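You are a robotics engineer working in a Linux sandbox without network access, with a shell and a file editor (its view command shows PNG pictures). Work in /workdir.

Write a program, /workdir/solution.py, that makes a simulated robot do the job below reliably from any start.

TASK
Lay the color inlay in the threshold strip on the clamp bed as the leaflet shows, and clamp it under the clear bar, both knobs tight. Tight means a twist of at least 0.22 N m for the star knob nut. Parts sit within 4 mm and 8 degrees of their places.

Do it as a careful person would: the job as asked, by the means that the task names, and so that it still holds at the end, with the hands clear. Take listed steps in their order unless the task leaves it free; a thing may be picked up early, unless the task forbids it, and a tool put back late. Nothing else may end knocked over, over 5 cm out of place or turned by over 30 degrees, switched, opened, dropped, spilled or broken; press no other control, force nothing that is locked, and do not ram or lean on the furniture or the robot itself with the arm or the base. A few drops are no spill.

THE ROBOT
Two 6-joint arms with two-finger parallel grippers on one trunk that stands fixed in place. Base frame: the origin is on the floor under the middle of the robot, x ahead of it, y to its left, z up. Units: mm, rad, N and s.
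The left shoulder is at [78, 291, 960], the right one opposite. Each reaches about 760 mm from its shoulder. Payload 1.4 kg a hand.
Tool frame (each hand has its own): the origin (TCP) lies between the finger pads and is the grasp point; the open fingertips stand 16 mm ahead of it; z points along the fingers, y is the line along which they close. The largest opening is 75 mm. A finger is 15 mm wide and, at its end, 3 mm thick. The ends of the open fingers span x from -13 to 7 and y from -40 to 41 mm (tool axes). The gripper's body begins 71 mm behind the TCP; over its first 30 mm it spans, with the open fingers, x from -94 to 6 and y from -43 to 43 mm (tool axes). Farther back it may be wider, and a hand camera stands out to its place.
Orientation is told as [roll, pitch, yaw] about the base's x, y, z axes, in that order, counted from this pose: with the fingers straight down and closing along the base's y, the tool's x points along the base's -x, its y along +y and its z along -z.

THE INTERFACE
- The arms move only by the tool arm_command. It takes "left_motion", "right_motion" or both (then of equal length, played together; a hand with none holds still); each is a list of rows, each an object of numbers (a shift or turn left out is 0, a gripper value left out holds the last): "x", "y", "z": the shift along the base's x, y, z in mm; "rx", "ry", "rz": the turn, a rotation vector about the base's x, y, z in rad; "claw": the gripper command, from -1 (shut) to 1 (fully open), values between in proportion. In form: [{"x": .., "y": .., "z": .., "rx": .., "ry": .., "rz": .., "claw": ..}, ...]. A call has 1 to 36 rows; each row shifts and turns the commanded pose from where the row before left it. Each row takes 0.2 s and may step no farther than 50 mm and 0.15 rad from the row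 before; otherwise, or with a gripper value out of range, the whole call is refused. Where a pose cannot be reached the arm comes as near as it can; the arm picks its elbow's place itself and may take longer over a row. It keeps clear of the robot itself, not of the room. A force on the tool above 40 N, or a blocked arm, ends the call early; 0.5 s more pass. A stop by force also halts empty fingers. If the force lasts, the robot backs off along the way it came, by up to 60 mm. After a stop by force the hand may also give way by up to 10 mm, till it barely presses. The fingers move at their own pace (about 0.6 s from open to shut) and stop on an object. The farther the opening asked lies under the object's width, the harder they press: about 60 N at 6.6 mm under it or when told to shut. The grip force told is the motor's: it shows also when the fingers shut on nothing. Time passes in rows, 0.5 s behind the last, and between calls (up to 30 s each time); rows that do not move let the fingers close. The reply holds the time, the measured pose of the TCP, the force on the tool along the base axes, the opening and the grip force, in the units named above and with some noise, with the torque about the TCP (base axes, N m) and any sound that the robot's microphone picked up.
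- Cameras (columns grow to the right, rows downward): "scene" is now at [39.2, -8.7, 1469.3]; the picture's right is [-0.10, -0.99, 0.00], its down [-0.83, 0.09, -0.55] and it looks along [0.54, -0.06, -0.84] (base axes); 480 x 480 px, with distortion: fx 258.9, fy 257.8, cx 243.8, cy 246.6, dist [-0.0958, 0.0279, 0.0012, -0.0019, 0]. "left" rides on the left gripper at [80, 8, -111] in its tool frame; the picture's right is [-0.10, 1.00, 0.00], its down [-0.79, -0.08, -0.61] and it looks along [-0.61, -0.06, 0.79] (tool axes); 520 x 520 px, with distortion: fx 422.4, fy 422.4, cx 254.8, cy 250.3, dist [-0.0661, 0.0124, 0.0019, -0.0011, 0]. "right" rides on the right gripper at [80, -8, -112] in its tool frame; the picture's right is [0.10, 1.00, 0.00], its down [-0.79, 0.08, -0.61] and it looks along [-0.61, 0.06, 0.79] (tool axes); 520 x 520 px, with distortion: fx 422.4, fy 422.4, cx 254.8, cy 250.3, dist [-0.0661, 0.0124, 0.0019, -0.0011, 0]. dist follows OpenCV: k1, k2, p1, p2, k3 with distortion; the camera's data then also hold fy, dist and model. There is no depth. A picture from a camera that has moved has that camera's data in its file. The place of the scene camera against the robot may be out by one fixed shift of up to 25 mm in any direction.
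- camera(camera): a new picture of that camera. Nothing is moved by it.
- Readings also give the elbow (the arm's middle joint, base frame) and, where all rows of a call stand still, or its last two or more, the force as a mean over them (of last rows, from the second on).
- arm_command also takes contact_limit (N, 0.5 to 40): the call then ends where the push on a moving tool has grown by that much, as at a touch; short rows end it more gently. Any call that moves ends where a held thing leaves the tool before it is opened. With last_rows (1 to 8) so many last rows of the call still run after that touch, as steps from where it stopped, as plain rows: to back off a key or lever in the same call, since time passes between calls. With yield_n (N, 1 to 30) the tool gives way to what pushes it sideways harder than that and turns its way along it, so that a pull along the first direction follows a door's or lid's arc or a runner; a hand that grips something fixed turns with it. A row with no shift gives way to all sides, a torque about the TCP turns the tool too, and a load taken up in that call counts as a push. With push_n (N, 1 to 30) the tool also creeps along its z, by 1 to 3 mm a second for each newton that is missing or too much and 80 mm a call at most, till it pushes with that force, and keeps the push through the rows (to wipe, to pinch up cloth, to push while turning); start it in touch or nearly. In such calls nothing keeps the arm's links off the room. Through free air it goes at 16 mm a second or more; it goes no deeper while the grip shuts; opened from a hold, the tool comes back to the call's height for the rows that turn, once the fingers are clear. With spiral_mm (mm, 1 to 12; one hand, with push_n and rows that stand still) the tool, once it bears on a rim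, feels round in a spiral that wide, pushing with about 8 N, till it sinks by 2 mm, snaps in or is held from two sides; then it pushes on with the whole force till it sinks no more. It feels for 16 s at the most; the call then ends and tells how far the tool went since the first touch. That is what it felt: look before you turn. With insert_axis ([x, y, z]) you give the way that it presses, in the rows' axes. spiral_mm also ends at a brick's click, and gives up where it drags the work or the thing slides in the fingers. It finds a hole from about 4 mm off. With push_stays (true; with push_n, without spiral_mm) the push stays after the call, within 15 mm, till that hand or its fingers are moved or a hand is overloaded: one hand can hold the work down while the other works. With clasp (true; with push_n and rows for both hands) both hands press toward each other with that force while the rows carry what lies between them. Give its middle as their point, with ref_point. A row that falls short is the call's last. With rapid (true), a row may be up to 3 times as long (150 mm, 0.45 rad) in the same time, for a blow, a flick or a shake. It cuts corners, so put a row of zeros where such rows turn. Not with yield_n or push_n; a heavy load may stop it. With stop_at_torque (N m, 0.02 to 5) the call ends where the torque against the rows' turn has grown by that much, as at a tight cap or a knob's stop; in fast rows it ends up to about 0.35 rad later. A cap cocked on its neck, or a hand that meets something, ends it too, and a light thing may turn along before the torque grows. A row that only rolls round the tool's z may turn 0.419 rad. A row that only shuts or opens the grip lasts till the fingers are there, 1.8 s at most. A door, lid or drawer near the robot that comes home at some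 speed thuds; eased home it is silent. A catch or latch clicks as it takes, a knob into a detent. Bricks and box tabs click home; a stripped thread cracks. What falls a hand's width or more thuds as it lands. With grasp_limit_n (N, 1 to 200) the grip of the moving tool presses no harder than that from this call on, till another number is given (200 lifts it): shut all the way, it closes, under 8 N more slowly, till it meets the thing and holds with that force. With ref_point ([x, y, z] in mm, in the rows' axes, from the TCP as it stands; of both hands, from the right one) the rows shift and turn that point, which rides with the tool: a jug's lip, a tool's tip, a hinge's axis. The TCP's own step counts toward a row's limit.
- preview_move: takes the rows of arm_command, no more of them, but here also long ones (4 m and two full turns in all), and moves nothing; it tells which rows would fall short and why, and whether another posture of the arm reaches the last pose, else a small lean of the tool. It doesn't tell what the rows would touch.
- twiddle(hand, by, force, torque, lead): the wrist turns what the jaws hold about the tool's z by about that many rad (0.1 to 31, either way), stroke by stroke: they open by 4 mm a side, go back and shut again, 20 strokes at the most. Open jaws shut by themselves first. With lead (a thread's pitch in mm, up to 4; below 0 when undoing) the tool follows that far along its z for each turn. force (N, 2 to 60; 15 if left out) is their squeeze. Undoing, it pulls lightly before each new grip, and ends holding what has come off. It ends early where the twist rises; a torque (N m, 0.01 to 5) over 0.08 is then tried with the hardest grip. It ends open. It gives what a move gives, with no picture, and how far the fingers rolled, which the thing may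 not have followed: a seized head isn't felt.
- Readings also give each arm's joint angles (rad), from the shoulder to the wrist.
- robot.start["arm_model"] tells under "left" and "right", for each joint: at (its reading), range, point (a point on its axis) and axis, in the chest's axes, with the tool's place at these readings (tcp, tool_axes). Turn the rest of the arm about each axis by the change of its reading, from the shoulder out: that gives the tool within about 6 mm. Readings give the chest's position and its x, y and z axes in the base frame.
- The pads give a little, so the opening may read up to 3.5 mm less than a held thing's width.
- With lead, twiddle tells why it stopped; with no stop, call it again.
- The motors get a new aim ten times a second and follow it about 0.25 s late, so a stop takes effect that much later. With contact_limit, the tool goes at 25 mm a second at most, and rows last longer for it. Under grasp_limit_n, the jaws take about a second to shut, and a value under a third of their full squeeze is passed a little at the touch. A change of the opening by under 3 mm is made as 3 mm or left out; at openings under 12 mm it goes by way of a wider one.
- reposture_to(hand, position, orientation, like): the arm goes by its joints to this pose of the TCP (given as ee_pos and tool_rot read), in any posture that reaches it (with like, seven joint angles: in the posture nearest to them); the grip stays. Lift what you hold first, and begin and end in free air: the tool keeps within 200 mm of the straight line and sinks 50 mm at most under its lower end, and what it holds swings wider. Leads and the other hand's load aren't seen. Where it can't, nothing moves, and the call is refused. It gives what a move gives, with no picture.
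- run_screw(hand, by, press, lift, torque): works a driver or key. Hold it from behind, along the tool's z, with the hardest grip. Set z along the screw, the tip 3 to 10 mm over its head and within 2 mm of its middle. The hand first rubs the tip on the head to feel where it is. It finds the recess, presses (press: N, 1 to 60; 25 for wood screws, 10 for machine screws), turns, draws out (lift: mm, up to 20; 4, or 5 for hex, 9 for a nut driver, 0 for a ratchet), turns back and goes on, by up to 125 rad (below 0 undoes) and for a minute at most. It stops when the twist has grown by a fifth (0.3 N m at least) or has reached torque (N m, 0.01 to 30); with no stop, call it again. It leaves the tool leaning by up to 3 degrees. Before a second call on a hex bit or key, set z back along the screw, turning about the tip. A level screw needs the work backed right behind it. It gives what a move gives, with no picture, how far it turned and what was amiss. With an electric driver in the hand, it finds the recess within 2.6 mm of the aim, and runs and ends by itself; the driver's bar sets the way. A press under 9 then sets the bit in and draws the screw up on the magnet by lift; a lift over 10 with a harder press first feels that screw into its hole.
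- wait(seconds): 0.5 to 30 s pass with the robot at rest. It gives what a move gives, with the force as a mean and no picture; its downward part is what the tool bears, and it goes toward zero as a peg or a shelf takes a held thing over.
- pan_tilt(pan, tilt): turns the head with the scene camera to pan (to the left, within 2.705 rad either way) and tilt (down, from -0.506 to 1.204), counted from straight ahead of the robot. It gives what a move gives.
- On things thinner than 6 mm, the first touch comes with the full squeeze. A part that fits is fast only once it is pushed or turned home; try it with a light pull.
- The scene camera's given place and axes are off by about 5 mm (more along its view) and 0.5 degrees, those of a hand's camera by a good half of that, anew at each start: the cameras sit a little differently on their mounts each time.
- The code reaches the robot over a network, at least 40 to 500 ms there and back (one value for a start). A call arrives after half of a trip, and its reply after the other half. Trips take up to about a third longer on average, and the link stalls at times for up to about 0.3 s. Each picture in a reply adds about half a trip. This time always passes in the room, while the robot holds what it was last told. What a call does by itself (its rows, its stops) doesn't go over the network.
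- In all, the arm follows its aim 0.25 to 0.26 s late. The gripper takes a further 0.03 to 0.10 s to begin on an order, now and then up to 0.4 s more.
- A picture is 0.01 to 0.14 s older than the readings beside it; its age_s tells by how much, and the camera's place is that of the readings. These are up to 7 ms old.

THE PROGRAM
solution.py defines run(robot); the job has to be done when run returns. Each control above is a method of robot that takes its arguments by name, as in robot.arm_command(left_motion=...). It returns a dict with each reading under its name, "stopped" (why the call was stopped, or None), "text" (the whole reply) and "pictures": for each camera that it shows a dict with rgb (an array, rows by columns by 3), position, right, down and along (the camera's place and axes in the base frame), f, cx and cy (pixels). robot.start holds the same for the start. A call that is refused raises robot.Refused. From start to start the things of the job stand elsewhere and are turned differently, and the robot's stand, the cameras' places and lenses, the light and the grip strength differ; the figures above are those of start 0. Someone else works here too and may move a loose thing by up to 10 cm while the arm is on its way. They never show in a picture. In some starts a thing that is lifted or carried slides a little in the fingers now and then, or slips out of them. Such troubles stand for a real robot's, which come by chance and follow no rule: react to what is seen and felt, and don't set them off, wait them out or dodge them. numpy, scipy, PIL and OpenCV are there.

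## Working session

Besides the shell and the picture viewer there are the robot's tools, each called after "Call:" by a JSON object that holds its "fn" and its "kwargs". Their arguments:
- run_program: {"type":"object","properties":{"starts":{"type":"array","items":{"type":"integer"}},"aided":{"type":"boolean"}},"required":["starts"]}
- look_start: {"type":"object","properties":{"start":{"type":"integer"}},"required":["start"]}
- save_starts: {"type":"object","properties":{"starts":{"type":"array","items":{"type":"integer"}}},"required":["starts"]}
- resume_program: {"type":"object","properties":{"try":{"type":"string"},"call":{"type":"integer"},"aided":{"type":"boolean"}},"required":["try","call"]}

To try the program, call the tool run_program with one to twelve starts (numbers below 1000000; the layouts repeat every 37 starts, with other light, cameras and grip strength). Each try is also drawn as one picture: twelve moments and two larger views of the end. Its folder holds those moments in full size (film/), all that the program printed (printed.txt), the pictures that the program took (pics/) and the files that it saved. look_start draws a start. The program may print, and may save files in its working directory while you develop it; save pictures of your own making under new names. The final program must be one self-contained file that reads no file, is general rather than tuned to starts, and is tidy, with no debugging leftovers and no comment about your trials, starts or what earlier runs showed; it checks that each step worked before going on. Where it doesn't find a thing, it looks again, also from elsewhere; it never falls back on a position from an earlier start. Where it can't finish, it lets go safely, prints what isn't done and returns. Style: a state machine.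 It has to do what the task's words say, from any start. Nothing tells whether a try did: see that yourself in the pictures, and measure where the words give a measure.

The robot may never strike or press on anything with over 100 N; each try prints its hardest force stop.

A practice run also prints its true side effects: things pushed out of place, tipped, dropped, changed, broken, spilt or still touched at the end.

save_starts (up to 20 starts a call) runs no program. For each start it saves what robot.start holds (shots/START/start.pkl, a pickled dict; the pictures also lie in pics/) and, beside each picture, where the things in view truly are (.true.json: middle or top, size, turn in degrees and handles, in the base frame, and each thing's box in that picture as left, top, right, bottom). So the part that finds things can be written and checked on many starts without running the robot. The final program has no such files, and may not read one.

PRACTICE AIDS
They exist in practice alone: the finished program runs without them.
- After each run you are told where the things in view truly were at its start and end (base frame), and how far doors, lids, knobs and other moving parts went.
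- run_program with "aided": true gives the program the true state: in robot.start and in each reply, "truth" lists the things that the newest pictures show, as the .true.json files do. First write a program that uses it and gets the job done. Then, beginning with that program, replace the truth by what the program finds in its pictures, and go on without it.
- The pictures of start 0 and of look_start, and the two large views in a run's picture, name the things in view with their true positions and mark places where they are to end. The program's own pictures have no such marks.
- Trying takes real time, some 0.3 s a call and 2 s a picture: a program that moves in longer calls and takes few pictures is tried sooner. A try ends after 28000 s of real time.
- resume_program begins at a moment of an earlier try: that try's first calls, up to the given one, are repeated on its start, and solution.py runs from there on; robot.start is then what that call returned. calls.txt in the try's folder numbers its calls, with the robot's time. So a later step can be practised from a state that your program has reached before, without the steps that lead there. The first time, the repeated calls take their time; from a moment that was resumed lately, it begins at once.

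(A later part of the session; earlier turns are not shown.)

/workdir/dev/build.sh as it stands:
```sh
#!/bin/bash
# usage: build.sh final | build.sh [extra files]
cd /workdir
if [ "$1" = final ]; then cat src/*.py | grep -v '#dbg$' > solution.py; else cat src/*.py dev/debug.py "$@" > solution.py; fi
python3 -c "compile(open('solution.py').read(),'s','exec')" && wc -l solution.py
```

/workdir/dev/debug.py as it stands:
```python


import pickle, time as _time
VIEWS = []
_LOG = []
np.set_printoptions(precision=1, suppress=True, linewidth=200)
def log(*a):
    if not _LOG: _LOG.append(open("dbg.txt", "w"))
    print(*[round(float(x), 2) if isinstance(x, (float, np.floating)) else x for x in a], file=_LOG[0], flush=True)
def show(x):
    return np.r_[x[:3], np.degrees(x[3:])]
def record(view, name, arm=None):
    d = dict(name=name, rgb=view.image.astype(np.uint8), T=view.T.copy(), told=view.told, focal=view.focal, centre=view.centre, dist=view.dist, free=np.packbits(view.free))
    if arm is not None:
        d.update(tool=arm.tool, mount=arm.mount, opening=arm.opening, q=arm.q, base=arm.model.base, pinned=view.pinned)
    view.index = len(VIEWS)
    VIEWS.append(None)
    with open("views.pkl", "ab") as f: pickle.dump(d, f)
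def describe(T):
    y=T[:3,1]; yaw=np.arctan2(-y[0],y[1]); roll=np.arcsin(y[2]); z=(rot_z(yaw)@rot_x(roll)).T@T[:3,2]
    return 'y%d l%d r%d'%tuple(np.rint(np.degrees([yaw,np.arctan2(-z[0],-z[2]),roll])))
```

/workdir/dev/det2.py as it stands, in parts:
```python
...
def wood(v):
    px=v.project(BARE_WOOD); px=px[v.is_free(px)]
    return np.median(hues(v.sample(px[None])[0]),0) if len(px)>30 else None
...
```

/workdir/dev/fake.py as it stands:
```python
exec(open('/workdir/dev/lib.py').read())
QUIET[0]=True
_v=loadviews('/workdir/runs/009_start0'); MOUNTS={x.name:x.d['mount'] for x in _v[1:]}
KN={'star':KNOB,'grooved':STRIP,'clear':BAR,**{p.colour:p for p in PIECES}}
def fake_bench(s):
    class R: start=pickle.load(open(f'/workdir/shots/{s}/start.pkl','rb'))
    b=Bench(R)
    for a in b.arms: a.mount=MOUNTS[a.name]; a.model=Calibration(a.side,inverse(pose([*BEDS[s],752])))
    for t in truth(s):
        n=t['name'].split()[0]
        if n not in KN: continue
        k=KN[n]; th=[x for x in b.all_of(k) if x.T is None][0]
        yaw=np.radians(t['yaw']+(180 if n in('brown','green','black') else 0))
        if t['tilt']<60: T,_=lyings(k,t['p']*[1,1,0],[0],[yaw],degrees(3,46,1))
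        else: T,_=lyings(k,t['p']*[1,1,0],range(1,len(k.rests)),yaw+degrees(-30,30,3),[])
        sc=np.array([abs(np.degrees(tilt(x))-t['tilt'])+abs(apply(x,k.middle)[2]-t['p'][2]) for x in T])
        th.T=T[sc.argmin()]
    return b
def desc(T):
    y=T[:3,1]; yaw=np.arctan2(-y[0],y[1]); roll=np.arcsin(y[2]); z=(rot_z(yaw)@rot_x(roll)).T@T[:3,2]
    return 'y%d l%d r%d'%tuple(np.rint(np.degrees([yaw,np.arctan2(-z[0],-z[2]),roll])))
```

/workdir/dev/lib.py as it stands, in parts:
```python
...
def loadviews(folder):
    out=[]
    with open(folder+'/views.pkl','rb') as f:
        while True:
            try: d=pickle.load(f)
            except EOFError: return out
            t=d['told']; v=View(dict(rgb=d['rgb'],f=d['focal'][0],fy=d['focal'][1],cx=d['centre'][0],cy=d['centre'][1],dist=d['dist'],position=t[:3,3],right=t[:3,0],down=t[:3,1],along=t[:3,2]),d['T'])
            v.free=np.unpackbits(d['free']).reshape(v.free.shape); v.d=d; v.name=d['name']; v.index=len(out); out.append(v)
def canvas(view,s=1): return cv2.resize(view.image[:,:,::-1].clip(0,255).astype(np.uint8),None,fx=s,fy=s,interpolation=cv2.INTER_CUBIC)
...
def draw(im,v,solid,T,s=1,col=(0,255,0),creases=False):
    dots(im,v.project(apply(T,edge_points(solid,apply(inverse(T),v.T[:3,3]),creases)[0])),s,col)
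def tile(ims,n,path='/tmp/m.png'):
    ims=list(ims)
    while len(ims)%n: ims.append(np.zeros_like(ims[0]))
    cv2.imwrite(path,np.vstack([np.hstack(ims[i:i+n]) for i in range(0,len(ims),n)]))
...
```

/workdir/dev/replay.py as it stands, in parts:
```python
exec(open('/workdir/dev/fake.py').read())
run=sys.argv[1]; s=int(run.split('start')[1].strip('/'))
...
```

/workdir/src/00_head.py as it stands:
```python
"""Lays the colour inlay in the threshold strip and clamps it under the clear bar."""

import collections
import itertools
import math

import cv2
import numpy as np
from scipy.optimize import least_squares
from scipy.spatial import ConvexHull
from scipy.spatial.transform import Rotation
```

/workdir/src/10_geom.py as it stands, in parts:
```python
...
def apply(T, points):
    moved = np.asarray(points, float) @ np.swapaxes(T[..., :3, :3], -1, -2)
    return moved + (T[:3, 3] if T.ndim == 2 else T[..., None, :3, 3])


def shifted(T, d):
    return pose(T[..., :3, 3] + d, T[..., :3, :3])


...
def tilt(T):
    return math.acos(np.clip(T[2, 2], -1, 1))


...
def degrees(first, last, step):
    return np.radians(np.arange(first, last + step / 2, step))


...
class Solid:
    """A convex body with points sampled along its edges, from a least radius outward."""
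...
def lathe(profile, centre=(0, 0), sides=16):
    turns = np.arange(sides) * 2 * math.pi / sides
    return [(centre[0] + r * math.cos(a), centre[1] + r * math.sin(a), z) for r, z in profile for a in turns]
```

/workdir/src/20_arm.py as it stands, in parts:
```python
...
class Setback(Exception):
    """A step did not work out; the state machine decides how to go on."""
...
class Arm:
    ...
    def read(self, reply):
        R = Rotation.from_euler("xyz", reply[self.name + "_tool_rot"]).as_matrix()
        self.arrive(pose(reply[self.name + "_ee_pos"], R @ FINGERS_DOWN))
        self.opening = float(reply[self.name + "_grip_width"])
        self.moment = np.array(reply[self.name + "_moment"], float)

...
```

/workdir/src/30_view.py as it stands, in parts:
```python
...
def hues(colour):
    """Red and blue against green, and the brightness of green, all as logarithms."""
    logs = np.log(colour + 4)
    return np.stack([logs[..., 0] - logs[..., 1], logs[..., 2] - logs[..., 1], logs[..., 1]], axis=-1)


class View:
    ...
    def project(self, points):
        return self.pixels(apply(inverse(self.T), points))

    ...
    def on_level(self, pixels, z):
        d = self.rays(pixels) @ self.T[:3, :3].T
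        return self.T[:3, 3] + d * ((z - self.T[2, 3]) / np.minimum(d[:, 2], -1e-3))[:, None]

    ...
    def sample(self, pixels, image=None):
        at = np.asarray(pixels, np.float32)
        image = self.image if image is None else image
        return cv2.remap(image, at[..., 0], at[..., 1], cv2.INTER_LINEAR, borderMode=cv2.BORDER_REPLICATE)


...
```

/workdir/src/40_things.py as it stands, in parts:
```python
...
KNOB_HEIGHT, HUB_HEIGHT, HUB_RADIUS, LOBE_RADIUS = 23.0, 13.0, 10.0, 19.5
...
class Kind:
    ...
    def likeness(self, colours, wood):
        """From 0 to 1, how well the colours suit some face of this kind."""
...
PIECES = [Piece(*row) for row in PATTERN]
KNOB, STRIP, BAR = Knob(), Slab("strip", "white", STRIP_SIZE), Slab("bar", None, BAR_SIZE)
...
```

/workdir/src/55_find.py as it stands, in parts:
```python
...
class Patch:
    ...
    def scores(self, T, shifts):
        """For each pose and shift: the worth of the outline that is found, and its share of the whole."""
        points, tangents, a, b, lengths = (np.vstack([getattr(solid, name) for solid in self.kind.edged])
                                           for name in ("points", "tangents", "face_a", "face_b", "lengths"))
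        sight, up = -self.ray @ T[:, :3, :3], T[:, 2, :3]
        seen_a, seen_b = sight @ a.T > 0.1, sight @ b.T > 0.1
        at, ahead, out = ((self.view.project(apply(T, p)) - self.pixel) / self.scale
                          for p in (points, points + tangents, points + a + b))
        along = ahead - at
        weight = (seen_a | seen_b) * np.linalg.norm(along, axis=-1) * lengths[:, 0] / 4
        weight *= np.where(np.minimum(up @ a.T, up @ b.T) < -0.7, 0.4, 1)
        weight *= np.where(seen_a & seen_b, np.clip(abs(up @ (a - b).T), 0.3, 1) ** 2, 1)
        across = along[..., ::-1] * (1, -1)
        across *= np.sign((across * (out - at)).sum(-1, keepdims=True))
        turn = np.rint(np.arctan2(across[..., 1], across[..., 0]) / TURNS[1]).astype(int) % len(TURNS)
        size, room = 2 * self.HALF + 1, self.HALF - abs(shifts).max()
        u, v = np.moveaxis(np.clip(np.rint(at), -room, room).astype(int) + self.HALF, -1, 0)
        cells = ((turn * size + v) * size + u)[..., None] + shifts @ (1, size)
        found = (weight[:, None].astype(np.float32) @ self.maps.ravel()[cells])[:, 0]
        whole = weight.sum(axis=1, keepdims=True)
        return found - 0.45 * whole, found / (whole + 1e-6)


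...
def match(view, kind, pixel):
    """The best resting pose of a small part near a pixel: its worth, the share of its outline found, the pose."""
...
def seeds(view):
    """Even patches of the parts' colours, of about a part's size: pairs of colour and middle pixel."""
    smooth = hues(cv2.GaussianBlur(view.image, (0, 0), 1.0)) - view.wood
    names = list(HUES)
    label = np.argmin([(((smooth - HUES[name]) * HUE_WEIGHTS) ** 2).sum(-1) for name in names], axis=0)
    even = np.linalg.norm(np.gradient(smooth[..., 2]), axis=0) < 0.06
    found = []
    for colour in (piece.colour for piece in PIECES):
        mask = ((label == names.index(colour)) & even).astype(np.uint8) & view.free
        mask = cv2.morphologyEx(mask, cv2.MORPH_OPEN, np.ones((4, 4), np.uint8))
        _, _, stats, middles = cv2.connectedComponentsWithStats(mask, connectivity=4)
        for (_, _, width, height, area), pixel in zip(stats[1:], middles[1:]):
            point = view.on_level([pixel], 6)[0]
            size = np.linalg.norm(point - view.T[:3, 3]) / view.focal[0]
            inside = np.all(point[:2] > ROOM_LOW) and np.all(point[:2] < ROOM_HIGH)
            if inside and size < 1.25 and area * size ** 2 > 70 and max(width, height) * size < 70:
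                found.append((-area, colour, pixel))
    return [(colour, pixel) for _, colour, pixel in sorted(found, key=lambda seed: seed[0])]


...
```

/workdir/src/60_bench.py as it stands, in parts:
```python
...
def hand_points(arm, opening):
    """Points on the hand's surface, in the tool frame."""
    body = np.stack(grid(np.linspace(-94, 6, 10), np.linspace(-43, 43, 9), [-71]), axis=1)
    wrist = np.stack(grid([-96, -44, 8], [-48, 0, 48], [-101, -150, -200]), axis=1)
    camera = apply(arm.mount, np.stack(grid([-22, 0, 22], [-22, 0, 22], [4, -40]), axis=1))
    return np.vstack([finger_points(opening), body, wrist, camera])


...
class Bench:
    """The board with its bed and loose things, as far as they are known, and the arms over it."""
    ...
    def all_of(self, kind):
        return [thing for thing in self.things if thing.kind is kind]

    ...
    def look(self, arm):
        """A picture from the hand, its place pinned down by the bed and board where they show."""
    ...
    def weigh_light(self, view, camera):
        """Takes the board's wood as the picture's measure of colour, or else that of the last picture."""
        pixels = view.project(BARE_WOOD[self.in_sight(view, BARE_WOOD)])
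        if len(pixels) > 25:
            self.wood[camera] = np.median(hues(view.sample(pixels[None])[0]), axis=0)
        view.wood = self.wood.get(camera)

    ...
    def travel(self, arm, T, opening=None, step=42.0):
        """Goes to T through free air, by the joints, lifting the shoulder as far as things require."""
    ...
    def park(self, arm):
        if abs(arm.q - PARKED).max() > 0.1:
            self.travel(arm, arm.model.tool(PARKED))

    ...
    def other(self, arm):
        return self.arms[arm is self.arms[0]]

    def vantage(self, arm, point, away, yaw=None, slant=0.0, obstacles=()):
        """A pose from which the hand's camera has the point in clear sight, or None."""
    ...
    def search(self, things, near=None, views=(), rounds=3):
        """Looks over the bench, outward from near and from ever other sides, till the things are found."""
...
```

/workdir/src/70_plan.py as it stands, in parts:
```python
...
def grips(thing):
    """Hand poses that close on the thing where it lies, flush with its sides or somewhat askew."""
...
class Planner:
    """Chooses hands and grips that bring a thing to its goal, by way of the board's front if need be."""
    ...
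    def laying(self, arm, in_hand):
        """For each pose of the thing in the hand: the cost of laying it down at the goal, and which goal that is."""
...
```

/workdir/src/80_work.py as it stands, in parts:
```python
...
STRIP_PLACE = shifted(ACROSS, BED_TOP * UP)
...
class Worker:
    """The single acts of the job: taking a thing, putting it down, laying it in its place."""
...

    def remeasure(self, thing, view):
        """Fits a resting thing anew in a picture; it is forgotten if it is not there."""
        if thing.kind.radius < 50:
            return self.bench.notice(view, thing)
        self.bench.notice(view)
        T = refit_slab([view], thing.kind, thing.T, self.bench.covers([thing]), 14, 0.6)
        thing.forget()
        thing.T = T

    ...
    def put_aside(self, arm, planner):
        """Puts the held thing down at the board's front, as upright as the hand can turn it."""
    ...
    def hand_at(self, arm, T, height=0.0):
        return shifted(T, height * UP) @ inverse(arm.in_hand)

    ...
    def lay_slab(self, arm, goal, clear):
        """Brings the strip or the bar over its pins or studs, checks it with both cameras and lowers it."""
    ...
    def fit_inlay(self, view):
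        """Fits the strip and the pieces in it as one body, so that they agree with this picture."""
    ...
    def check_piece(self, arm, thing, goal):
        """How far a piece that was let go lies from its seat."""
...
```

```bash
cd /workdir; cat > /tmp/a.py <<'E'
exec(open('/workdir/dev/fake.py').read())
V=loadviews('runs/012_start17'); b=fake_bench(17)
P=np.array([-31,-464,0.]); ims=[]
for v in V[1:]:
    b.weigh_light(v,v.name)
    if v.index not in (37,71,75): continue
    px=v.project(P); w,s,T=match(v,KNOB,px)
    S=5; im=canvas(v,S)
    for so in KNOB.solids: draw(im,v,so,T,S,creases=True)
    u,w_=np.int32(px); ims.append(im[(w_-50)*S:(w_+50)*S,(u-50)*S:(u+50)*S] if w_>50 else im[:100*S,(u-50)*S:(u+50)*S])
    L=KNOB.likeness(cv2.GaussianBlur(v.image,(0,0),1),v.wood); L=cv2.resize(np.uint8(255*L),None,fx=S,fy=S)[...,None].repeat(3,2)
    ims.append(L[(w_-50)*S:(w_+50)*S,(u-50)*S:(u+50)*S] if w_>50 else L[:100*S,(u-50)*S:(u+50)*S])
    print(v.wood.round(2).tolist(), (hues(v.sample(v.project(apply(T,lathe([(14,13)],sides=6)))[None])[0])-v.wood).round(2).tolist())
tile(ims[::2]+ims[1::2],3)
E
python3 /tmp/a.py
```

```text
[0.12999999523162842, -0.28999999165534973, 5.300000190734863] [[-0.12999999523162842, 0.25, 0.23999999463558197], [-0.07000000029802322, 0.1599999964237213, 0.07000000029802322], [-0.07000000029802322, 0.1899999976158142, -0.6600000262260437], [-0.10999999940395355, 0.20000000298023224, -0.8899999856948853], [-0.07999999821186066, 0.2199999988079071, -0.9399999976158142], [-0.07999999821186066, 0.18000000715255737, -0.7200000286102295]]
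[0.11999999731779099, -0.2800000011920929, 5.300000190734863] [[-0.10999999940395355, 0.2199999988079071, -0.8999999761581421], [-0.09000000357627869, 0.20000000298023224, -1.1799999475479126], [-0.11999999731779099, 0.2199999988079071, -0.9900000095367432], [0.009999999776482582, -0.20000000298023224, -0.28999999165534973], [-0.12999999523162842, 0.25999999046325684, 0.23000000417232513], [-0.05000000074505806, 0.17000000178813934, -0.8500000238418579]]
[0.12999999523162842, -0.30000001192092896, 5.360000133514404] [[-0.15000000596046448, 0.23999999463558197, -1.059999942779541], [-0.12999999523162842, 0.23999999463558197, -1.1799999475479126], [-0.14000000059604645, 0.23000000417232513, -1.0], [-0.12999999523162842, 0.23000000417232513, -0.9300000071525574], [-0.10999999940395355, 0.1899999976158142, -0.07000000029802322], [-0.029999999329447746, 0.029999999329447746, -1.1200000047683716]]
```

View /tmp/m.png

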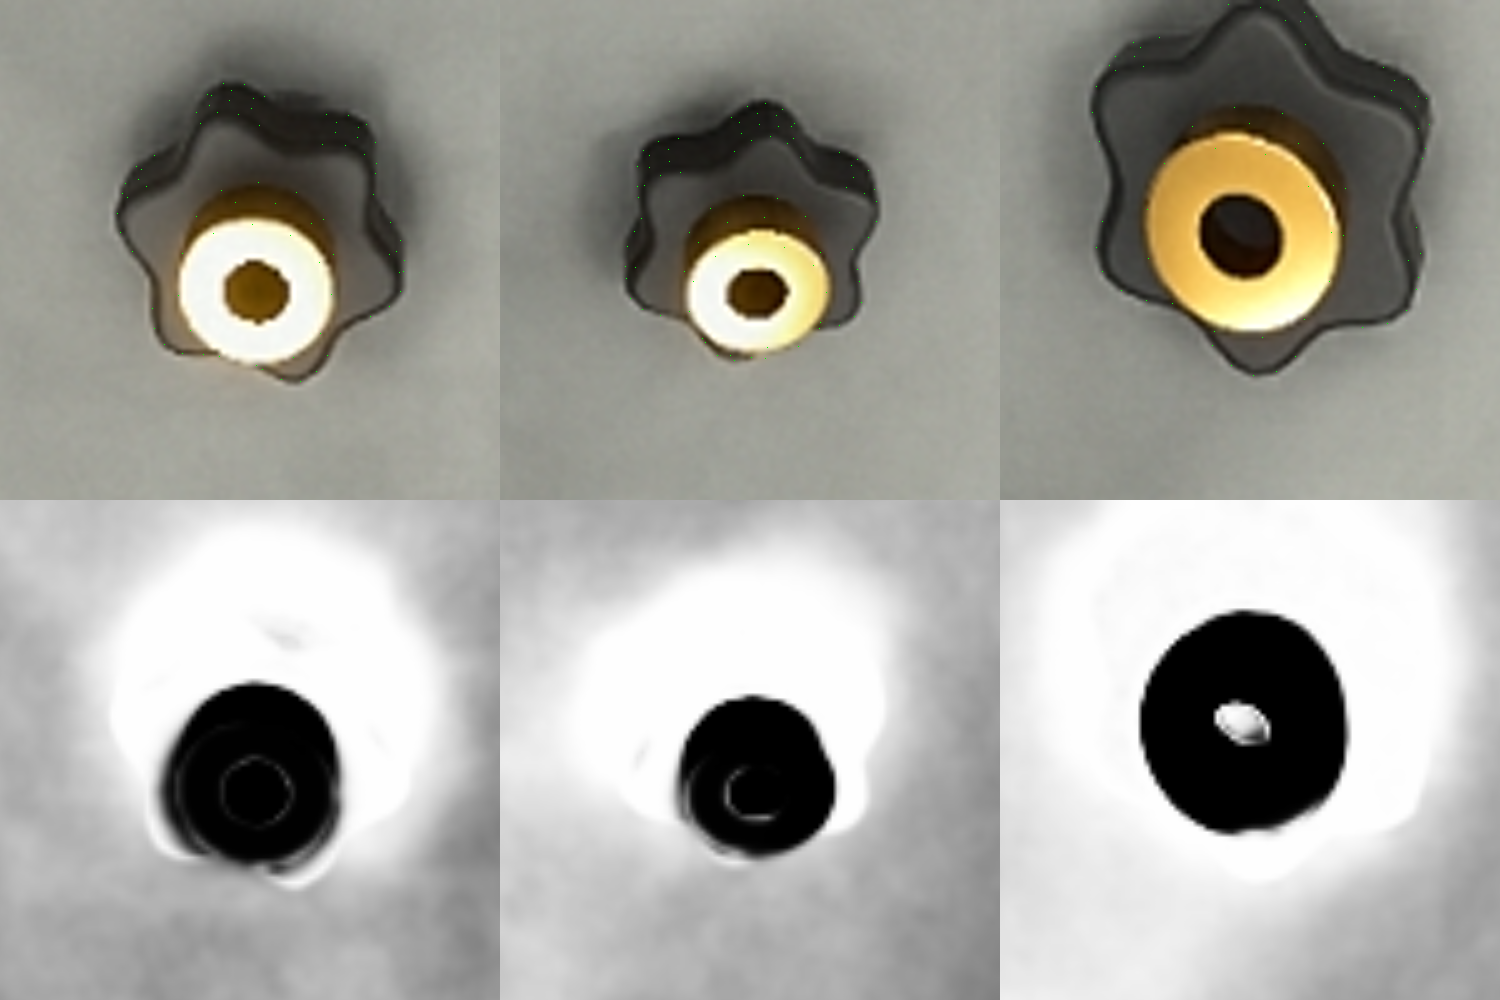

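```bash
cd /workdir; python3 - <<'E'
p='src/55_find.py'; s=open(p).read()
s=s.replace('''        across = along[..., ::-1] * (1, -1)
        across *= np.sign''','''        if self.kind is KNOB:
            hub_end = (self.view.project(T[:, None, :3, 3]) - self.pixel) / self.scale
            weight *= (np.linalg.norm(at - hub_end, axis=-1) > HUB_RADIUS + 5) | (sight[:, 2:] > 0)
        across = along[..., ::-1] * (1, -1)
        across *= np.sign''')
s=s.replace('''    found = []
    for colour in (piece.colour for piece in PIECES):
        mask = ((label == names.index(colour)) & even).astype(np.uint8) & view.free
        mask = cv2.morphologyEx(mask, cv2.MORPH_OPEN, np.ones((4, 4), np.uint8))
''','''    masks = [(piece.colour, (label == names.index(piece.colour)) & even) for piece in PIECES]
    dark = (label == names.index("black")).astype(np.uint8) & view.free
    hollows = np.zeros_like(dark)
    for contour in cv2.findContours(cv2.morphologyEx(dark, cv2.MORPH_OPEN, np.ones((2, 2), np.uint8)),
                                    cv2.RETR_EXTERNAL, cv2.CHAIN_APPROX_SIMPLE)[0]:
        if len(contour) > 8 and np.ptp(contour, axis=0).max() < 150:
            cv2.fillConvexPoly(hollows, cv2.convexHull(contour), 1)
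    found = []
    for colour, mask in masks + [("black", hollows > dark)]:
        mask = cv2.morphologyEx(mask.astype(np.uint8) & view.free, cv2.MORPH_OPEN, np.ones((4, 4), np.uint8))
''')
open(p,'w').write(s)
E
cat > /tmp/a.py <<'E'
exec(open('/workdir/dev/fake.py').read())
V=loadviews('runs/012_start17'); b=fake_bench(17)
P=np.array([-31,-464,0.])
for v in V[1:]:
    b.weigh_light(v,v.name)
    if v.index not in (22,37,45,71,72,75): continue
    sp=[(c,px,v.on_level([px],6)[0]) for c,px in seeds(v)]
    print(v.index,len(sp),[(c,(p-P).round()) for c,px,p in sp if np.linalg.norm(p-P)<50])
    for px in [px for c,px,p in sp if np.linalg.norm(p-P)<50]:
        w,s,T=match(v,KNOB,px); print('   ',round(w,1),round(s,2),apply(T,KNOB.middle),np.degrees(tilt(T)).round())
E
python3 /tmp/a.py
```

```text
22 3 [('black', array([-1.,  1.,  6.]))]
    9.4 0.89 [ -28.  -463.2   -0.4] 180.0
37 8 [('black', array([0., 2., 6.])), ('black', array([-19., -20.,   6.]))]
    4.7 0.71 [ -31.  -463.1   -0.4] 180.0
    -0.7 0.48 [ -48.8 -479.3    2.6] 62.0
45 7 [('black', array([-3., -1.,  6.]))]
    7.7 0.84 [ -30.  -462.5   -0.4] 180.0
71 3 [('black', array([-0.,  0.,  6.])), ('black', array([-23.,  -7.,   6.]))]
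    7.0 0.86 [ -30.5 -465.1   -0.4] 180.0
    -0.0 0.5 [ -53.1 -458.9    2.6] 62.0
72 8 [('black', array([-1.,  1.,  6.])), ('black', array([-26.,  -5.,   6.]))]
    8.4 0.86 [ -30.7 -465.5   -0.4] 180.0
    -2.5 0.41 [ -56.6 -457.9    2.6] 62.0
75 2 [('black', array([0., 0., 6.])), ('black', array([-1.,  9.,  6.]))]
    8.5 0.82 [ -31.  -464.4   -0.4] 180.0
    5.8 0.74 [ -31.  -464.3   -0.4] 180.0
```

```bash
cd /workdir; cat > src/90_job.py <<'E'


# ----------------------------------------------------------------- the state machine

State = enum.Enum("State", "SURVEY CHOOSE FIND TAKE SHIFT LAY CHECK RECOVER RETIRE DONE")
Step = collections.namedtuple("Step", "kind place")
STEPS = [Step(STRIP, 0), *(Step(piece, place) for piece in PIECES for place in (0, 1))]
MOST_SETBACKS, MOST_GRIPS = 6, 10


class Job:
    """Goes through the leaflet's steps; each state does its part and names the state to follow."""

    def __init__(self, robot):
        self.robot = robot
        self.bench = Bench(robot)
        self.worker = Worker(self.bench)
        self.done = {}
        self.step = self.thing = self.planner = self.arm = self.trouble = None
        self.setbacks, self.grips = collections.Counter(), collections.Counter()

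    def run(self):
        state = State.SURVEY
        while state is not State.DONE:
            log("STATE", state.name, self.step and (self.step.kind.name, self.step.place), CALLS())  #dbg
            try:
                state = getattr(self, state.name.lower())()
            except (Setback, self.robot.Refused) as trouble:
                self.trouble = trouble
                log("SETBACK", trouble)  #dbg
                state = {State.RECOVER: State.RETIRE, State.RETIRE: State.DONE}.get(state, State.RECOVER)
        left = [step.kind.name for step in STEPS if step not in self.done]
        print(f"Not done: {', '.join(left)} ({self.trouble})." if left else "The inlay is laid and clamped.")

    def survey(self):
        self.bench.survey()
        return State.CHOOSE

    def choose(self):
        """Takes up the first step that is not done, with the loose thing nearest to its place."""
        self.step = next((step for step in STEPS if step not in self.done), None)
        if self.step is None:
            return State.RETIRE
        goal = self.worker.place_of(*self.step)

        def remoteness(thing):
            place = thing.last_place if thing.T is None else thing.middle
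            return 400 if place is None else abs(place[1] - 3 * goal[1, 3])

        self.thing = min((thing for thing in self.bench.all_of(self.step.kind) if not thing.laid), key=remoteness)
        self.planner = Planner(self.bench, self.thing, goal)
        return State.FIND

    def find(self):
        self.bench.search([self.thing], self.thing.last_place)
        if self.thing.T is None:
            raise Setback(f"a {self.thing.kind.name} cannot be found")
        return State.TAKE

    def take(self):
        self.grips[self.step] += 1
        self.arm = self.worker.take(self.planner)
        return State.LAY if self.planner.laying(self.arm, self.arm.in_hand[None])[0][0] < 6 else State.SHIFT

    def shift(self):
        """The grip will not do for laying the thing: it is put down where a better one can be had."""
        if self.grips[self.step] > MOST_GRIPS:
            raise Setback(f"no grip will do for laying the {self.thing.kind.name}")
        self.worker.put_aside(self.arm, self.planner)
        return State.FIND

    def lay(self):
        goal = self.planner.laying(self.arm, self.arm.in_hand[None])[1][0]
        if self.step.kind is STRIP:
            self.worker.lay_slab(self.arm, goal, 8)
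        else:
            self.worker.lay_piece(self.arm, goal, self.step == (PIECES[-1], 1))
        return State.CHECK

    def check(self):
        if self.step.kind is STRIP:
            self.worker.fit_inlay(self.bench.look(self.arm))
        else:
            self.worker.check_piece(self.arm, self.thing, self.planner.goal)
        self.thing.laid, self.done[self.step] = True, self.thing
        return State.CHOOSE

    def recover(self):
        """Empties the hands and has another go at the step, unless it has failed too often."""
        self.setbacks[self.step] += 1
        for arm in self.bench.arms:
            if arm.held:
                self.worker.put_aside(arm, self.planner)
        if self.setbacks[self.step] > MOST_SETBACKS:
            return State.RETIRE
        return State.FIND if self.step else State.SURVEY

    def retire(self):
        for arm in self.bench.arms:
            self.bench.park(arm)
        return State.DONE


def run(robot):
    Job(robot).run()
E
sed -i 's/^import collections$/import collections\nimport enum/' src/00_head.py
python3 - <<'E'
p='/workdir/src/80_work.py'; s=open(p).read()
s=s.replace('''    def remeasure(''','''    def place_of(self, kind, place):
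        return STRIP_PLACE if kind is STRIP else self.strip.T @ kind.seats[place]

    def remeasure(''')
open(p,'w').write(s)
p='/workdir/dev/debug.py'; s=open(p).read()
s+='''
_N=[0,0.0]
def CALLS(): return "call %d t=%d" % tuple(_N)
class Counted:
    def __init__(self, robot): self._r=robot; self.start=robot.start; self.Refused=robot.Refused
    def __getattr__(self, name):
        def f(**k):
            r=getattr(self._r,name)(**k); _N[0]+=1; _N[1]=r.get("t",_N[1])
            if r.get("sound") or "sound" in r["text"].lower() and "none" not in r["text"].lower().split("sound")[1][:12]: log("   SOUND", r["text"].lower().split("sound")[1][:90].replace("\\n"," | "))
            if r.get("stopped"): log("   STOPPED", r["stopped"])
            return r
        return f
def run(robot):
    Job(Counted(robot)).run()
'''
open(p,'w').write(s)
E
cat > dev/t_side.py <<'E'
_lay = Worker.lay_piece
def lay_piece(self, arm, goal, last):
    b=self.bench; th=arm.held
    if th.kind in (PIECES[1], PIECES[2]) and not any(t.laid for t in b.all_of(th.kind)):
        b.travel(arm, self.hand_at(arm, shifted(goal, (-110, 0, 0)), 130))
        o = b.other(arm); cloud = apply(arm.tool, hand_points(arm, 30))
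        T = b.vantage(o, th.middle, 170, None, 1.45, [(Solid(cloud, 1e3, fillet=25.0), np.eye(4))])
        if T is not None: b.travel(o, T); b.look(o); log("side view", len(VIEWS)-1, th.T.ravel().round(3).tolist()); b.park(o)
    _lay(self, arm, goal, last)
Worker.lay_piece = lay_piece
E
dev/build.sh dev/t_side.py
```

```text
1930 solution.py
```

Call:
{"fn": "run_program", "kwargs": {"starts": [1,3]}}

```text
start 1: the program ran to its end; ended at 1137 s after 611 calls; force stops 0; side effects: none; picture: runs/013_start1/film.png
truly, at the start (base frame, mm): grooved threshold strip middle [402.0, -20.0, 758.0], turned -90.0 degrees; blue inlay piece middle [387.0, 210.0, 758.0], turned -80.0 degrees; blue inlay piece middle [432.0, -434.0, 746.0], turned -71.0 degrees; brown inlay piece middle [360.0, -247.0, 758.0], turned -89.0 degrees; brown inlay piece middle [599.0, -347.0, 758.0], turned 49.0 degrees; green inlay piece middle [342.0, -468.0, 746.0], turned 159.0 degrees; green inlay piece middle [375.0, 334.0, 758.0], turned 130.0 degrees; pink inlay piece middle [536.0, 308.0, 758.0], turned 97.0 degrees; pink inlay piece middle [533.0, 389.0, 754.0], turned 162.0 degrees; black inlay piece middle [468.0, 282.0, 758.0], turned -149.0 degrees; black inlay piece middle [524.0, -378.0, 758.0], turned 14.0 degrees; clear pressure bar middle [647.0, -54.0, 758.0], turned 96.0 degrees; star knob nut middle [575.0, 247.0, 763.0], turned -70.0 degrees; star knob nut middle [361.0, -410.0, 763.0], turned -15.0 degrees; inlay clamp bed middle [517.0, -20.0, 782.0], turned -90.0 degrees; inlay parts board middle [497.0, -20.0, 746.0], turned -90.0 degrees
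truly, at the end (base frame, mm): grooved threshold strip middle [516.0, -20.0, 778.0], turned -90.0 degrees; blue inlay piece middle [523.0, -34.0, 790.0], turned 28.0 degrees; blue inlay piece middle [509.0, -4.0, 797.0], turned -75.0 degrees; brown inlay piece middle [516.0, -58.0, 787.0], turned -90.0 degrees; brown inlay piece middle [517.0, 11.0, 787.0], turned 89.0 degrees; green inlay piece middle [517.0, -82.0, 787.0], turned -90.0 degrees; green inlay piece middle [516.0, 40.0, 787.0], turned 90.0 degrees; pink inlay piece middle [516.0, -105.0, 787.0], turned 90.0 degrees; pink inlay piece middle [518.0, 64.0, 789.0], turned 90.0 degrees; black inlay piece middle [517.0, 85.0, 787.0], turned 90.0 degrees; black inlay piece middle [516.0, -126.0, 787.0], turned -90.0 degrees; clear pressure bar middle [647.0, -54.0, 758.0], turned 96.0 degrees; star knob nut middle [575.0, 247.0, 763.0], turned -70.0 degrees; star knob nut middle [361.0, -410.0, 763.0], turned -15.0 degrees
The inlay is laid and clamped.

start 3: the program ran to its end; ended at 1735 s after 847 calls; force stops 0; side effects: none; picture: runs/013_start3/film.png
truly, at the start (base frame, mm): grooved threshold strip middle [412.0, 17.0, 758.0], turned -84.0 degrees; blue inlay piece middle [410.0, 364.0, 758.0], turned 11.0 degrees; blue inlay piece middle [355.0, -270.0, 758.0], turned 155.0 degrees; brown inlay piece middle [663.0, -234.0, 754.0], turned 70.0 degrees; brown inlay piece middle [521.0, -328.0, 758.0], turned 164.0 degrees; green inlay piece middle [603.0, -234.0, 758.0], turned -179.0 degrees; green inlay piece middle [518.0, 287.0, 758.0], turned -10.0 degrees; pink inlay piece middle [360.0, 221.0, 758.0], turned -121.0 degrees; pink inlay piece middle [593.0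, 329.0, 758.0], turned -125.0 degrees; black inlay piece middle [483.0, 369.0, 758.0], turned -24.0 degrees; black inlay piece middle [453.0, -382.0, 758.0], turned 48.0 degrees; clear pressure bar middle [617.0, -20.0, 758.0], turned -90.0 degrees; star knob nut middle [447.0, 211.0, 763.0], turned 169.0 degrees; star knob nut middle [587.0, -305.0, 763.0], turned -172.0 degrees
truly, at the end (base frame, mm): grooved threshold strip middle [517.0, -9.0, 782.0], turned -90.0 degrees; blue inlay piece middle [517.0, -8.0, 793.0], turned -87.0 degrees; blue inlay piece middle [517.0, -33.0, 790.0], turned 91.0 degrees; brown inlay piece middle [517.0, -57.0, 790.0], turned -90.0 degrees; brown inlay piece middle [516.0, 19.0, 792.0], turned 90.0 degrees; green inlay piece middle [517.0, -80.0, 789.0], turned -90.0 degrees; green inlay piece middle [516.0, 43.0, 793.0], turned 90.0 degrees; pink inlay piece middle [517.0, -104.0, 788.0], turned -90.0 degrees; pink inlay piece middle [517.0, 66.0, 794.0], turned 90.0 degrees; black inlay piece middle [517.0, 87.0, 794.0], turned 90.0 degrees; black inlay piece middle [517.0, -125.0, 791.0], turned -90.0 degrees; clear pressure bar middle [617.0, -20.0, 758.0], turned -90.0 degrees; star knob nut middle [447.0, 211.0, 763.0], turned 169.0 degrees; star knob nut middle [587.0, -305.0, 763.0], turned -172.0 degrees
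The inlay is laid and clamped.
```

```bash
cd /workdir; grep -v "settle\|^look\|found" runs/013_start1/dbg.txt | cut -c1-150 | head -230
```

```text
STATE SURVEY None call 0 t=0
bed [509.6 -26.5 763.8] -0.09 0.93 274 {'scene': 0.2615833830833435}
slab strip 1.79 1.57 [-114.    0.]
  way 0 0.77 1309 3.61 [-115.3    0.5   -2.4] 0.53
slab bar 1.52 1.66 [132. -36.]
  way 0 0.98 1767 0.46 [130.5 -34.1  -0.3] 0.09
  way 2 0.33 586 0.8 [128.6 -34.5   4.4] 27.78
STATE CHOOSE None call 54 t=121
STATE FIND ('strip', 0) call 54 t=121
STATE TAKE ('strip', 0) call 54 t=121
plan strip right 0.84 True y90 l-36 r0 [-115.4   -6.9   19.9] 67.6
  way 0 0.17 24 0.02 [-115.5    2.4    0. ] 0.03
SETBACK the strip is not where it was
STATE RECOVER ('strip', 0) call 56 t=127
STATE FIND ('strip', 0) call 56 t=127
slab strip 1.7 1.57 [-84.  75.]
  way 0 0.93 276 0.01 [-89.   75.2   0.1] 0.09
STATE TAKE ('strip', 0) call 58 t=132
plan strip right 1.16 True y91 l-30 r0 [-89.   68.5  22.8] 67.6
  way 0 1.0 135 0.26 [-88.4  72.   -0.1] 0.07
plan strip right 1.45 True y91 l-30 r0 [-88.3  65.3  22.6] 67.6
  at grip [ 1.8  0.8  2.9  0.  -0.1 -0.1]
  closed 55.8 [ 1.9  0.8  2.8  0.2 -0.   0. ]
  held 1.0 137 moved [-0.7 -1.9  0.4  0.1 -1.2 -0. ] opening 55.8
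STATE LAY ('strip', 0) call 68 t=150
  held 0.76 284 moved [-2.   0.2  1.8 -0.3 -0.   0.3] opening 55.8
  over [-1.6  1.  16.  -0.1  0.6 -0.2]
  held 0.91 336 moved [-1.4 -0.   0.4  0.1  0.1 -0.3] opening 55.8
  over [ 1.2 -0.   9.6  0.1  0.6  0.2]
  held 0.82 305 moved [-0.1  0.1  0.1  0.1  0.1 -0.2] opening 55.8
  over [ 1.2 -1.2 14.7  0.  -0.3 -0.2]
  held 0.87 322 moved [-0.  -0.1 -0.2  0.  -0.1  0.1] opening 55.8
  over [-2.4  0.5 12.2  0.2  0.1  0. ]
  down [ 1.9  1.1  1.6  0.1 -0.5 -0. ]
STATE CHECK ('strip', 0) call 107 t=210
  inlay 1.0 139 [-0.4 -1.6  0.6  0.   0.  -0. ]
STATE CHOOSE ('strip', 0) call 108 t=210
STATE FIND ('black piece', 0) call 108 t=210
STATE TAKE ('black piece', 0) call 108 t=210
plan black piece right 0.69 True y14 l-6 r0 [  10.6 -357.4   22.3] 42.0
plan black piece right 0.71 True y16 l-6 r0 [  10.4 -357.3   22.2] 42.0
  at grip [ 0.2 -0.8  3.3 -0.1 -0.3 -0. ]
  closed 29.2 [ 0.2 -0.8  3.3 -0.1 -0.3 -0. ]
  held 1.0 39 moved [-2.1 -0.9  1.3  0.5  1.2 -0.5] opening 29.2
STATE LAY ('black piece', 0) call 120 t=236
  inlay 1.0 54 [-0.4 -0.   0.1 -0.  -0.   0. ]
  held 1.0 38 moved [-0.2  0.   0.2 -0.3  2.1  0.2] opening 29.2
  over [ 1.1 -1.8 18.   2.1 -0.2  0.1]
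  inlay 1.0 55 [-0.1 -0.  -0.1 -0.   0.   0. ]
  held 0.89 33 moved [-0.1  0.   0.1 -0.1  0.3  0.1] opening 29.2
  over [-0.5 -0.9  6.   0.2 -0.1  0.1]
  before [0.2 0.4 6.1 0.1 0.1 0.1]
  down [-1.2 -0.6 -4.4 -0.3 -0.   0. ]
  inlay 1.0 64 [-0.   1.7 -0.2  0.  -0.   0. ]
  held 1.0 23 moved [-0.1 -0.   0.1  0.1  0.2  0.1] opening 29.2
  seen [-0.3 -3.1 -3.4 -0.2  0.1 -0.1]
  slid [-1.1 -1.  -4.8  0.1 -0.3  0.2]
STATE CHECK ('black piece', 0) call 146 t=284
  inlay 1.0 68 [ 0.1  0.2  0.2 -0.  -0.  -0. ]
  lies 1.0 40 [-0.4  1.9 -4.6  3.3 -0.6  0.8]
STATE CHOOSE ('black piece', 0) call 148 t=286
STATE FIND ('black piece', 1) call 148 t=286
STATE TAKE ('black piece', 1) call 148 t=286
plan black piece left 0.57 True y31 l-18 r0 [-57.8 297.5  22.8] 42.0
plan black piece left 0.63 True y28 l-18 r0 [-58.1 298.5  22.7] 42.0
  at grip [-0.6 -0.6  1.2 -0.  -0.  -0.2]
  closed 29.2 [-0.6 -0.6 -0.2  0.  -0.  -0.1]
  held 0.62 20 moved [0.8 0.4 0.6 0.  1.8 0.2] opening 29.2
STATE LAY ('black piece', 1) call 159 t=307
  inlay 0.77 121 [ 0.3  0.5  0.2 -0.1  0.  -0.2]
  held 0.78 25 moved [-0.4  0.   0.4 -0.1 -0.7 -0.4] opening 29.2
  over [ 0.1 -0.4 15.8 -1.2  0.8  1. ]
  inlay 0.86 89 [ 0.  -0.1 -0.2 -0.  -0.   0.1]
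  held 0.84 27 moved [-0.3 -0.1  0.4 -0.2  0.2  0.5] opening 29.2
  over [-1.3 -1.7  5.2  0.7 -0.5 -0.3]
  before [-0.3  0.1  3.  -0.  -0.1  0.1]
  down [ 0.3 -0.3  0.3 -0.1  0.1  0.1]
  inlay 0.85 79 [-0.4  0.1  0.1 -0.   0.  -0.1]
  held 0.87 20 moved [-0.1 -0.3  0.2 -0.2  0.1 -0.4] opening 29.2
  seen [ 0.5 -0.   0.7 -0.4  0.2  0.8]
  slid [ 0.9  1.3  0.2 -0.5  0.3  0.6]
STATE CHECK ('black piece', 1) call 188 t=361
  inlay 0.9 231 [ 0.5 -0.1  0.6 -0.1 -0.   0.2]
  lies 0.98 43 [ 0.6  0.6 -1.2  2.3 -0.1 -0.5]
STATE CHOOSE ('black piece', 1) call 190 t=362
STATE FIND ('pink piece', 0) call 190 t=362
STATE TAKE ('pink piece', 0) call 190 t=362
plan pink piece left 2.01 True y-84 l-48 r0 [ 17.4 336.6  20.6] 42.0
plan pink piece left 2.07 True y-84 l-48 r0 [ 19.  339.6  20.6] 42.0
  at grip [ 0.5  0.5  1.9  0.1 -0.3  0. ]
  closed 29.2 [-0.1  0.3 -0.4 -0.  -0.1 -0.2]
  held 0.97 33 moved [ 0.9  0.1  1.2 -0.2  0.3  0.6] opening 29.2
STATE LAY ('pink piece', 0) call 201 t=381
  inlay 1.0 81 [ 0.  -0.1 -1.7  0.  -0.  -0.1]
  held 0.97 33 moved [ 0.3 -0.1 -0.5  0.4  0.2  0.2] opening 29.2
  over [ 0.7  1.5 19.5 -0.1  0.5 -0.1]
  inlay 1.0 87 [-0.1 -0.2 -0.2 -0.1 -0.   0.1]
  held 0.97 33 moved [ 0.1 -0.1 -0.3  0.4  0.   0.1] opening 29.2
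  over [ 1.  -2.7 11.9 -0.6 -0.2 -0.6]
  before [ 0.9 -1.7  9.2 -0.7 -0.4 -0.1]
  down [ 1.2 -2.5  8.1 -0.8 -0.4 -0.2]
  inlay 1.0 86 [ 0.  -0.1  0.  -0.  -0.   0. ]
  held 0.88 30 moved [-0.1 -0.1 -0.3  0.5 -0.4 -0.6] opening 29.2
  seen [ 1.9 -3.9 11.4 -1.6  0.4 -0.3]
  slid [ 3.5 -3.8 10.3 -1.6  0.4 -0.2]
STATE CHECK ('pink piece', 0) call 232 t=440
  inlay 0.98 94 [-0.2  0.3  0.1 -0.  -0.   0. ]
  lies 0.2 11 [ 3.2 -5.6  9.2 -1.2 -0.2 -0.2]
STATE CHOOSE ('pink piece', 0) call 234 t=441
STATE FIND ('pink piece', 1) call 234 t=441
STATE TAKE ('pink piece', 1) call 234 t=441
plan pink piece left 2.18 True y-27 l-48 r-28 [ 10.2 420.5  15.6] 42.0
plan pink piece left 2.69 True y-26 l-48 r-29 [ 13.2 420.5  15.5] 42.0
  at grip [-0.4  3.6  0.9  0.1 -0.3  0.5]
  closed 29.2 [-1.7  1.9 -1.9 -0.2 -0.   0.6]
  held 1.0 36 moved [-0.1  1.4  0.1 -0.2  1.2  1.2] opening 29.2
STATE LAY ('pink piece', 1) call 244 t=463
  inlay 0.76 162 [ 0.  -0.3  0.9  0.1  0.  -0.1]
  held 1.0 36 moved [-0.1  0.1  0.4 -0.3 -0.2 -0.7] opening 29.2
  over [ 0.9 -0.3 18.4 -0.6  0.   0.8]
  inlay 0.67 149 [-0.   0.1  0.1 -0.  -0.   0. ]
  held 0.83 20 moved [ 0.2  0.1 -0.2 -0.2  0.   0.1] opening 29.2
  over [-0.5 -1.4  6.4 -0.  -0.2  0. ]
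  before [-1.7 -0.1  3.3  0.   0.4  0. ]
  down [ 2.3 -1.4  1.8 -0.1 -0.2 -0. ]
  inlay 0.66 137 [-0.   0.1  0.1 -0.  -0.  -0. ]
  held 0.7 16 moved [ 0.1  0.1 -0.2 -0.2  0.1 -0.2] opening 29.2
  seen [ 2.9 -2.2  2.6 -0.1 -0.3  0.4]
  slid [ 3.1 -1.6  1.2 -0.6 -0.5 -0.2]
STATE CHECK ('pink piece', 1) call 271 t=511
  inlay 0.82 227 [ 0.2  0.8 -0.1  0.   0.   0.1]
  lies 0.76 25 [  2.2  -2.5   2.  -10.5  -1.8 177.7]
STATE CHOOSE ('pink piece', 1) call 273 t=512
STATE FIND ('green piece', 0) call 273 t=512
STATE TAKE ('green piece', 0) call 273 t=512
plan green piece right 0.72 True y-21 l-24 r0 [-180.4 -444.6   10.7] 42.0
plan green piece right 0.73 True y-22 l-24 r0 [-180.  -445.8   10.7] 42.0
  at grip [ 0.9 -0.1  0.3  0.2  0.3  0. ]
  closed 29.2 [ 1.6 -0.4 -0.1 -0.2  0.2 -0.2]
  held 1.0 34 moved [ 0.1  0.2 -0.2 -0.1  0.4 -0.6] opening 29.2
STATE LAY ('green piece', 0) call 283 t=531
  inlay 0.75 171 [-0.3  0.4 -0.1  0.1 -0.   0.2]
  held 1.0 22 moved [ 0.1  0.1 -0.1 -0.1  0.2  0. ] opening 29.2
  over [-1.1 -1.  16.1 -0.3  0.5  0. ]
  inlay 0.74 165 [-0.1  0.2 -0.1  0.1  0.   0.1]
  held 1.0 9 moved [ 0.  -0.   0.   0.  -0.1 -0.1] opening 29.2
  over [-1.4 -1.5  5.3  0.2  0.2 -0.1]
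  before [ 0.9 -0.5  5.3 -0.1 -0.  -0.1]
  down [ 0.2 -0.3  1.4  0.  -0.1 -0.3]
  inlay 0.78 170 [ 0.1  0.2  0.   0.1  0.  -0.1]
  held 1.0 9 moved [-0.  0. -0.  0. -0. -0.] opening 29.2
  seen [-1.7 -1.   1.  -0.1  0.1 -0.1]
  slid [-0.5  1.1  1.3  0.2 -0.7  0.2]
STATE CHECK ('green piece', 0) call 315 t=591
  inlay 0.79 228 [ 0.2 -0.2  0.2 -0.1  0.  -0.2]
  lies 0.79 15 [-1.9  1.1 -0.1 -1.2  2.2 -4.1]
STATE CHOOSE ('green piece', 0) call 317 t=592
STATE FIND ('green piece', 1) call 317 t=592
STATE TAKE ('green piece', 1) call 317 t=592
plan green piece left 1.47 True y-50 l-30 r0 [-145.3  358.4   25. ] 42.0
plan green piece left 1.52 True y-47 l-30 r0 [-146.9  359.9   24.9] 42.0
  at grip [ 0.6 -0.3  1.   0.  -0.1 -0.3]
  closed 29.2 [-1.1 -0.2 -1.4 -0.1  0.2  0.1]
  held 0.77 30 moved [ 0.7 -1.2  2.7  1.3  0.7  0.4] opening 29.2
STATE LAY ('green piece', 1) call 328 t=615
  inlay 0.77 194 [-0.1 -0.6 -0.2 -0.1  0.  -0.1]
  held 1.0 39 moved [-0.9 -0.4  1.5  0.7 -0.1 -0.2] opening 29.2
  over [-0.2 -0.3 16.4  0.   0.8  0.1]
  inlay 0.74 189 [-0.  -0.   0.  -0.1  0.   0. ]
  held 0.73 19 moved [-0.1  0.   0.3  0.2  0.3 -0. ] opening 29.2
  over [ 0.2 -2.3  7.6  0.2  0.1 -0.2]
  before [-0.3  0.1  3.6 -0.   0.2  0. ]
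  down [ 1.1 -0.6  1.7 -0.3 -0.3 -0. ]
  inlay 0.7 176 [ 0.  0. -0. -0.  0.  0.]
  held 0.52 12 moved [ 0.2 -0.1  0.1 -0.1  0.2  0.3] opening 29.2
  seen [ 2.  -0.6  2.5 -0.2 -0.6 -0. ]
  slid [ 2.2  0.4  1.5 -0.4 -0.7 -0.3]
STATE CHECK ('green piece', 1) call 358 t=668
  inlay 0.76 225 [ 0.1  0.5  0.1 -0.  -0.   0.1]
  lies 0.5 20 [ 2.9 -2.1  0.9  1.7 -5.4 -0.5]
STATE CHOOSE ('green piece', 1) call 360 t=669
STATE FIND ('brown piece', 0) call 360 t=669
STATE TAKE ('brown piece', 0) call 360 t=669
plan brown piece right 0.71 True y-89 l12 r0 [-157.2 -229.5   22.7] 42.0
plan brown piece right 0.74 True y-91 l12 r0 [-157.3 -227.    22.7] 42.0
  at grip [ 0.5 -0.1  1.   0.  -0.2 -0. ]
  closed 29.6 [ 0.5  0.3  0.1  0.  -0.4 -0.2]
  held 0.92 33 moved [-0.5  0.2  1.1  0.2  0.   0.3] opening 29.6
STATE LAY ('brown piece', 0) call 371 t=691
  inlay 0.58 70 [-0.2  1.3  0.2  0.  -0.   0. ]
  held 0.86 31 moved [-0.2  0.2  0.1  0.2 -1.4  0.5] opening 29.6
  over [ 0.4 -1.8 14.6 -1.5  0.3 -0.3]
  inlay 0.59 63 [-0.  -0.1  0.2  0.  -0.  -0. ]
  held 0.56 20 moved [-0.7 -0.8  0.5 -0.2  0.9  0.6] opening 29.6
  over [-0.1 -2.8  4.4  0.6  0.2 -0.7]
  before [-1.   0.3  5.1 -0.3  0.3  0.2]
  down [ 1.4  2.1 -0.6  0.4 -0.7  0.2]
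  inlay 0.63 59 [-0.1  0.5  0.2  0.  -0.  -0. ]
  held 0.88 22 moved [ 0.5  0.9 -0.1  0.4 -0.6 -0.3] opening 29.6
  seen [ 3.1  1.8 -0.5 -0.4 -0.3  0.7]
  slid [ 2.8  2.8 -1.5  0.  -0.5  1. ]
STATE CHECK ('brown piece', 0) call 401 t=744
  inlay 0.63 151 [-0.  -0.9  1.  -0.1 -0.  -0. ]
  lies 0.88 37 [ 2.5  5.5 -2.2  5.  -3.6  0.3]
STATE CHOOSE ('brown piece', 0) call 403 t=745
STATE FIND ('brown piece', 1) call 403 t=745
STATE TAKE ('brown piece', 1) call 403 t=745
plan brown piece right 1.33 True y48 l-42 r0 [  77.2 -333.5   21.4] 42.0
plan brown piece right 1.35 True y49 l-42 r0 [  77.  -333.7   21.3] 42.0
  at grip [ 0.4 -0.2  0.7  0.2  0.1  0. ]
  closed 29.2 [ 1.2  0.1 -0.2  0.3 -0.1  0. ]
  held 1.0 33 moved [-1.9 -0.7  0.4  0.1  0.  -0.2] opening 29.2
STATE SHIFT ('brown piece', 1) call 413 t=769
stage 1.44 y60 l-42 r0 [-126.   -52.4   20.2] 0.0
  down [ 0.9  0.1 -0.9  0.2 -0.3 -0. ]
STATE FIND ('brown piece', 1) call 423 t=788
STATE TAKE ('brown piece', 1) call 423 t=788
plan brown piece left 0.92 True y-123 l-30 r0 [-122.3  -46.7   22.4] 42.0
plan brown piece left 0.95 True y-120 l-30 r0 [-121.9  -39.8   22.4] 42.0
  at grip [ 1.6 -1.8  7.  -0.6 -0.4  0.3]
  closed 29.2 [ 1.2 -0.6  4.7 -0.  -0.6  0.4]
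  held 0.98 41 moved [ 0.9  1.3  1.2  0.3  0.9 -0.2] opening 29.2
STATE LAY ('brown piece', 1) call 433 t=810
  inlay 0.66 166 [ 0.4  1.6  0.5  0.   0.  -0. ]
  held 0.98 41 moved [-0.1  0.   0.3  0.  -0.3 -0.1] opening 29.2
  over [-0.3 -2.  17.2 -0.6  0.5  0.2]
  inlay 0.41 112 [-0.5  1.1  1.5  0.1  0.1 -0.1]
  held 0.97 35 moved [ 0.1 -0.   0.1  0.1  0.9 -0.1] opening 29.2
  over [ 1.4 -1.7 11.7  0.3  0.4 -0.2]
  before [-2.3  0.4  9.4 -0.3  0.5 -0.1]
```

```bash
cd /workdir; grep "side view" runs/013_start*/dbg.txt | cut -c1-60; python3 - <<'E'
exec(open('/workdir/dev/lib.py').read())
ims=[]
for r in ('013_start1','013_start3'):
    V=loadviews('runs/'+r)
    for l in open(f'runs/{r}/dbg.txt'):
        if l.startswith('side view'):
            i=int(l.split()[2]); T=np.array(eval(l[l.index('['):])).reshape(4,4); v=V[i]
            u,w=np.int32(v.project(apply(T,(0,0,6)))); S=4
            im=cv2.copyMakeBorder(canvas(v,S),400,400,400,400,0)[w*S+400-200:w*S+400+200,u*S+400-280:u*S+400+280][::-1,::-1]
            ims.append(im)
tile(ims,2)
E
```

```text
Traceback (most recent call last):
  File "<stdin>", line 11, in <module>
  File "<string>", line 28, in tile
ValueError: need at least one array to concatenate
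```

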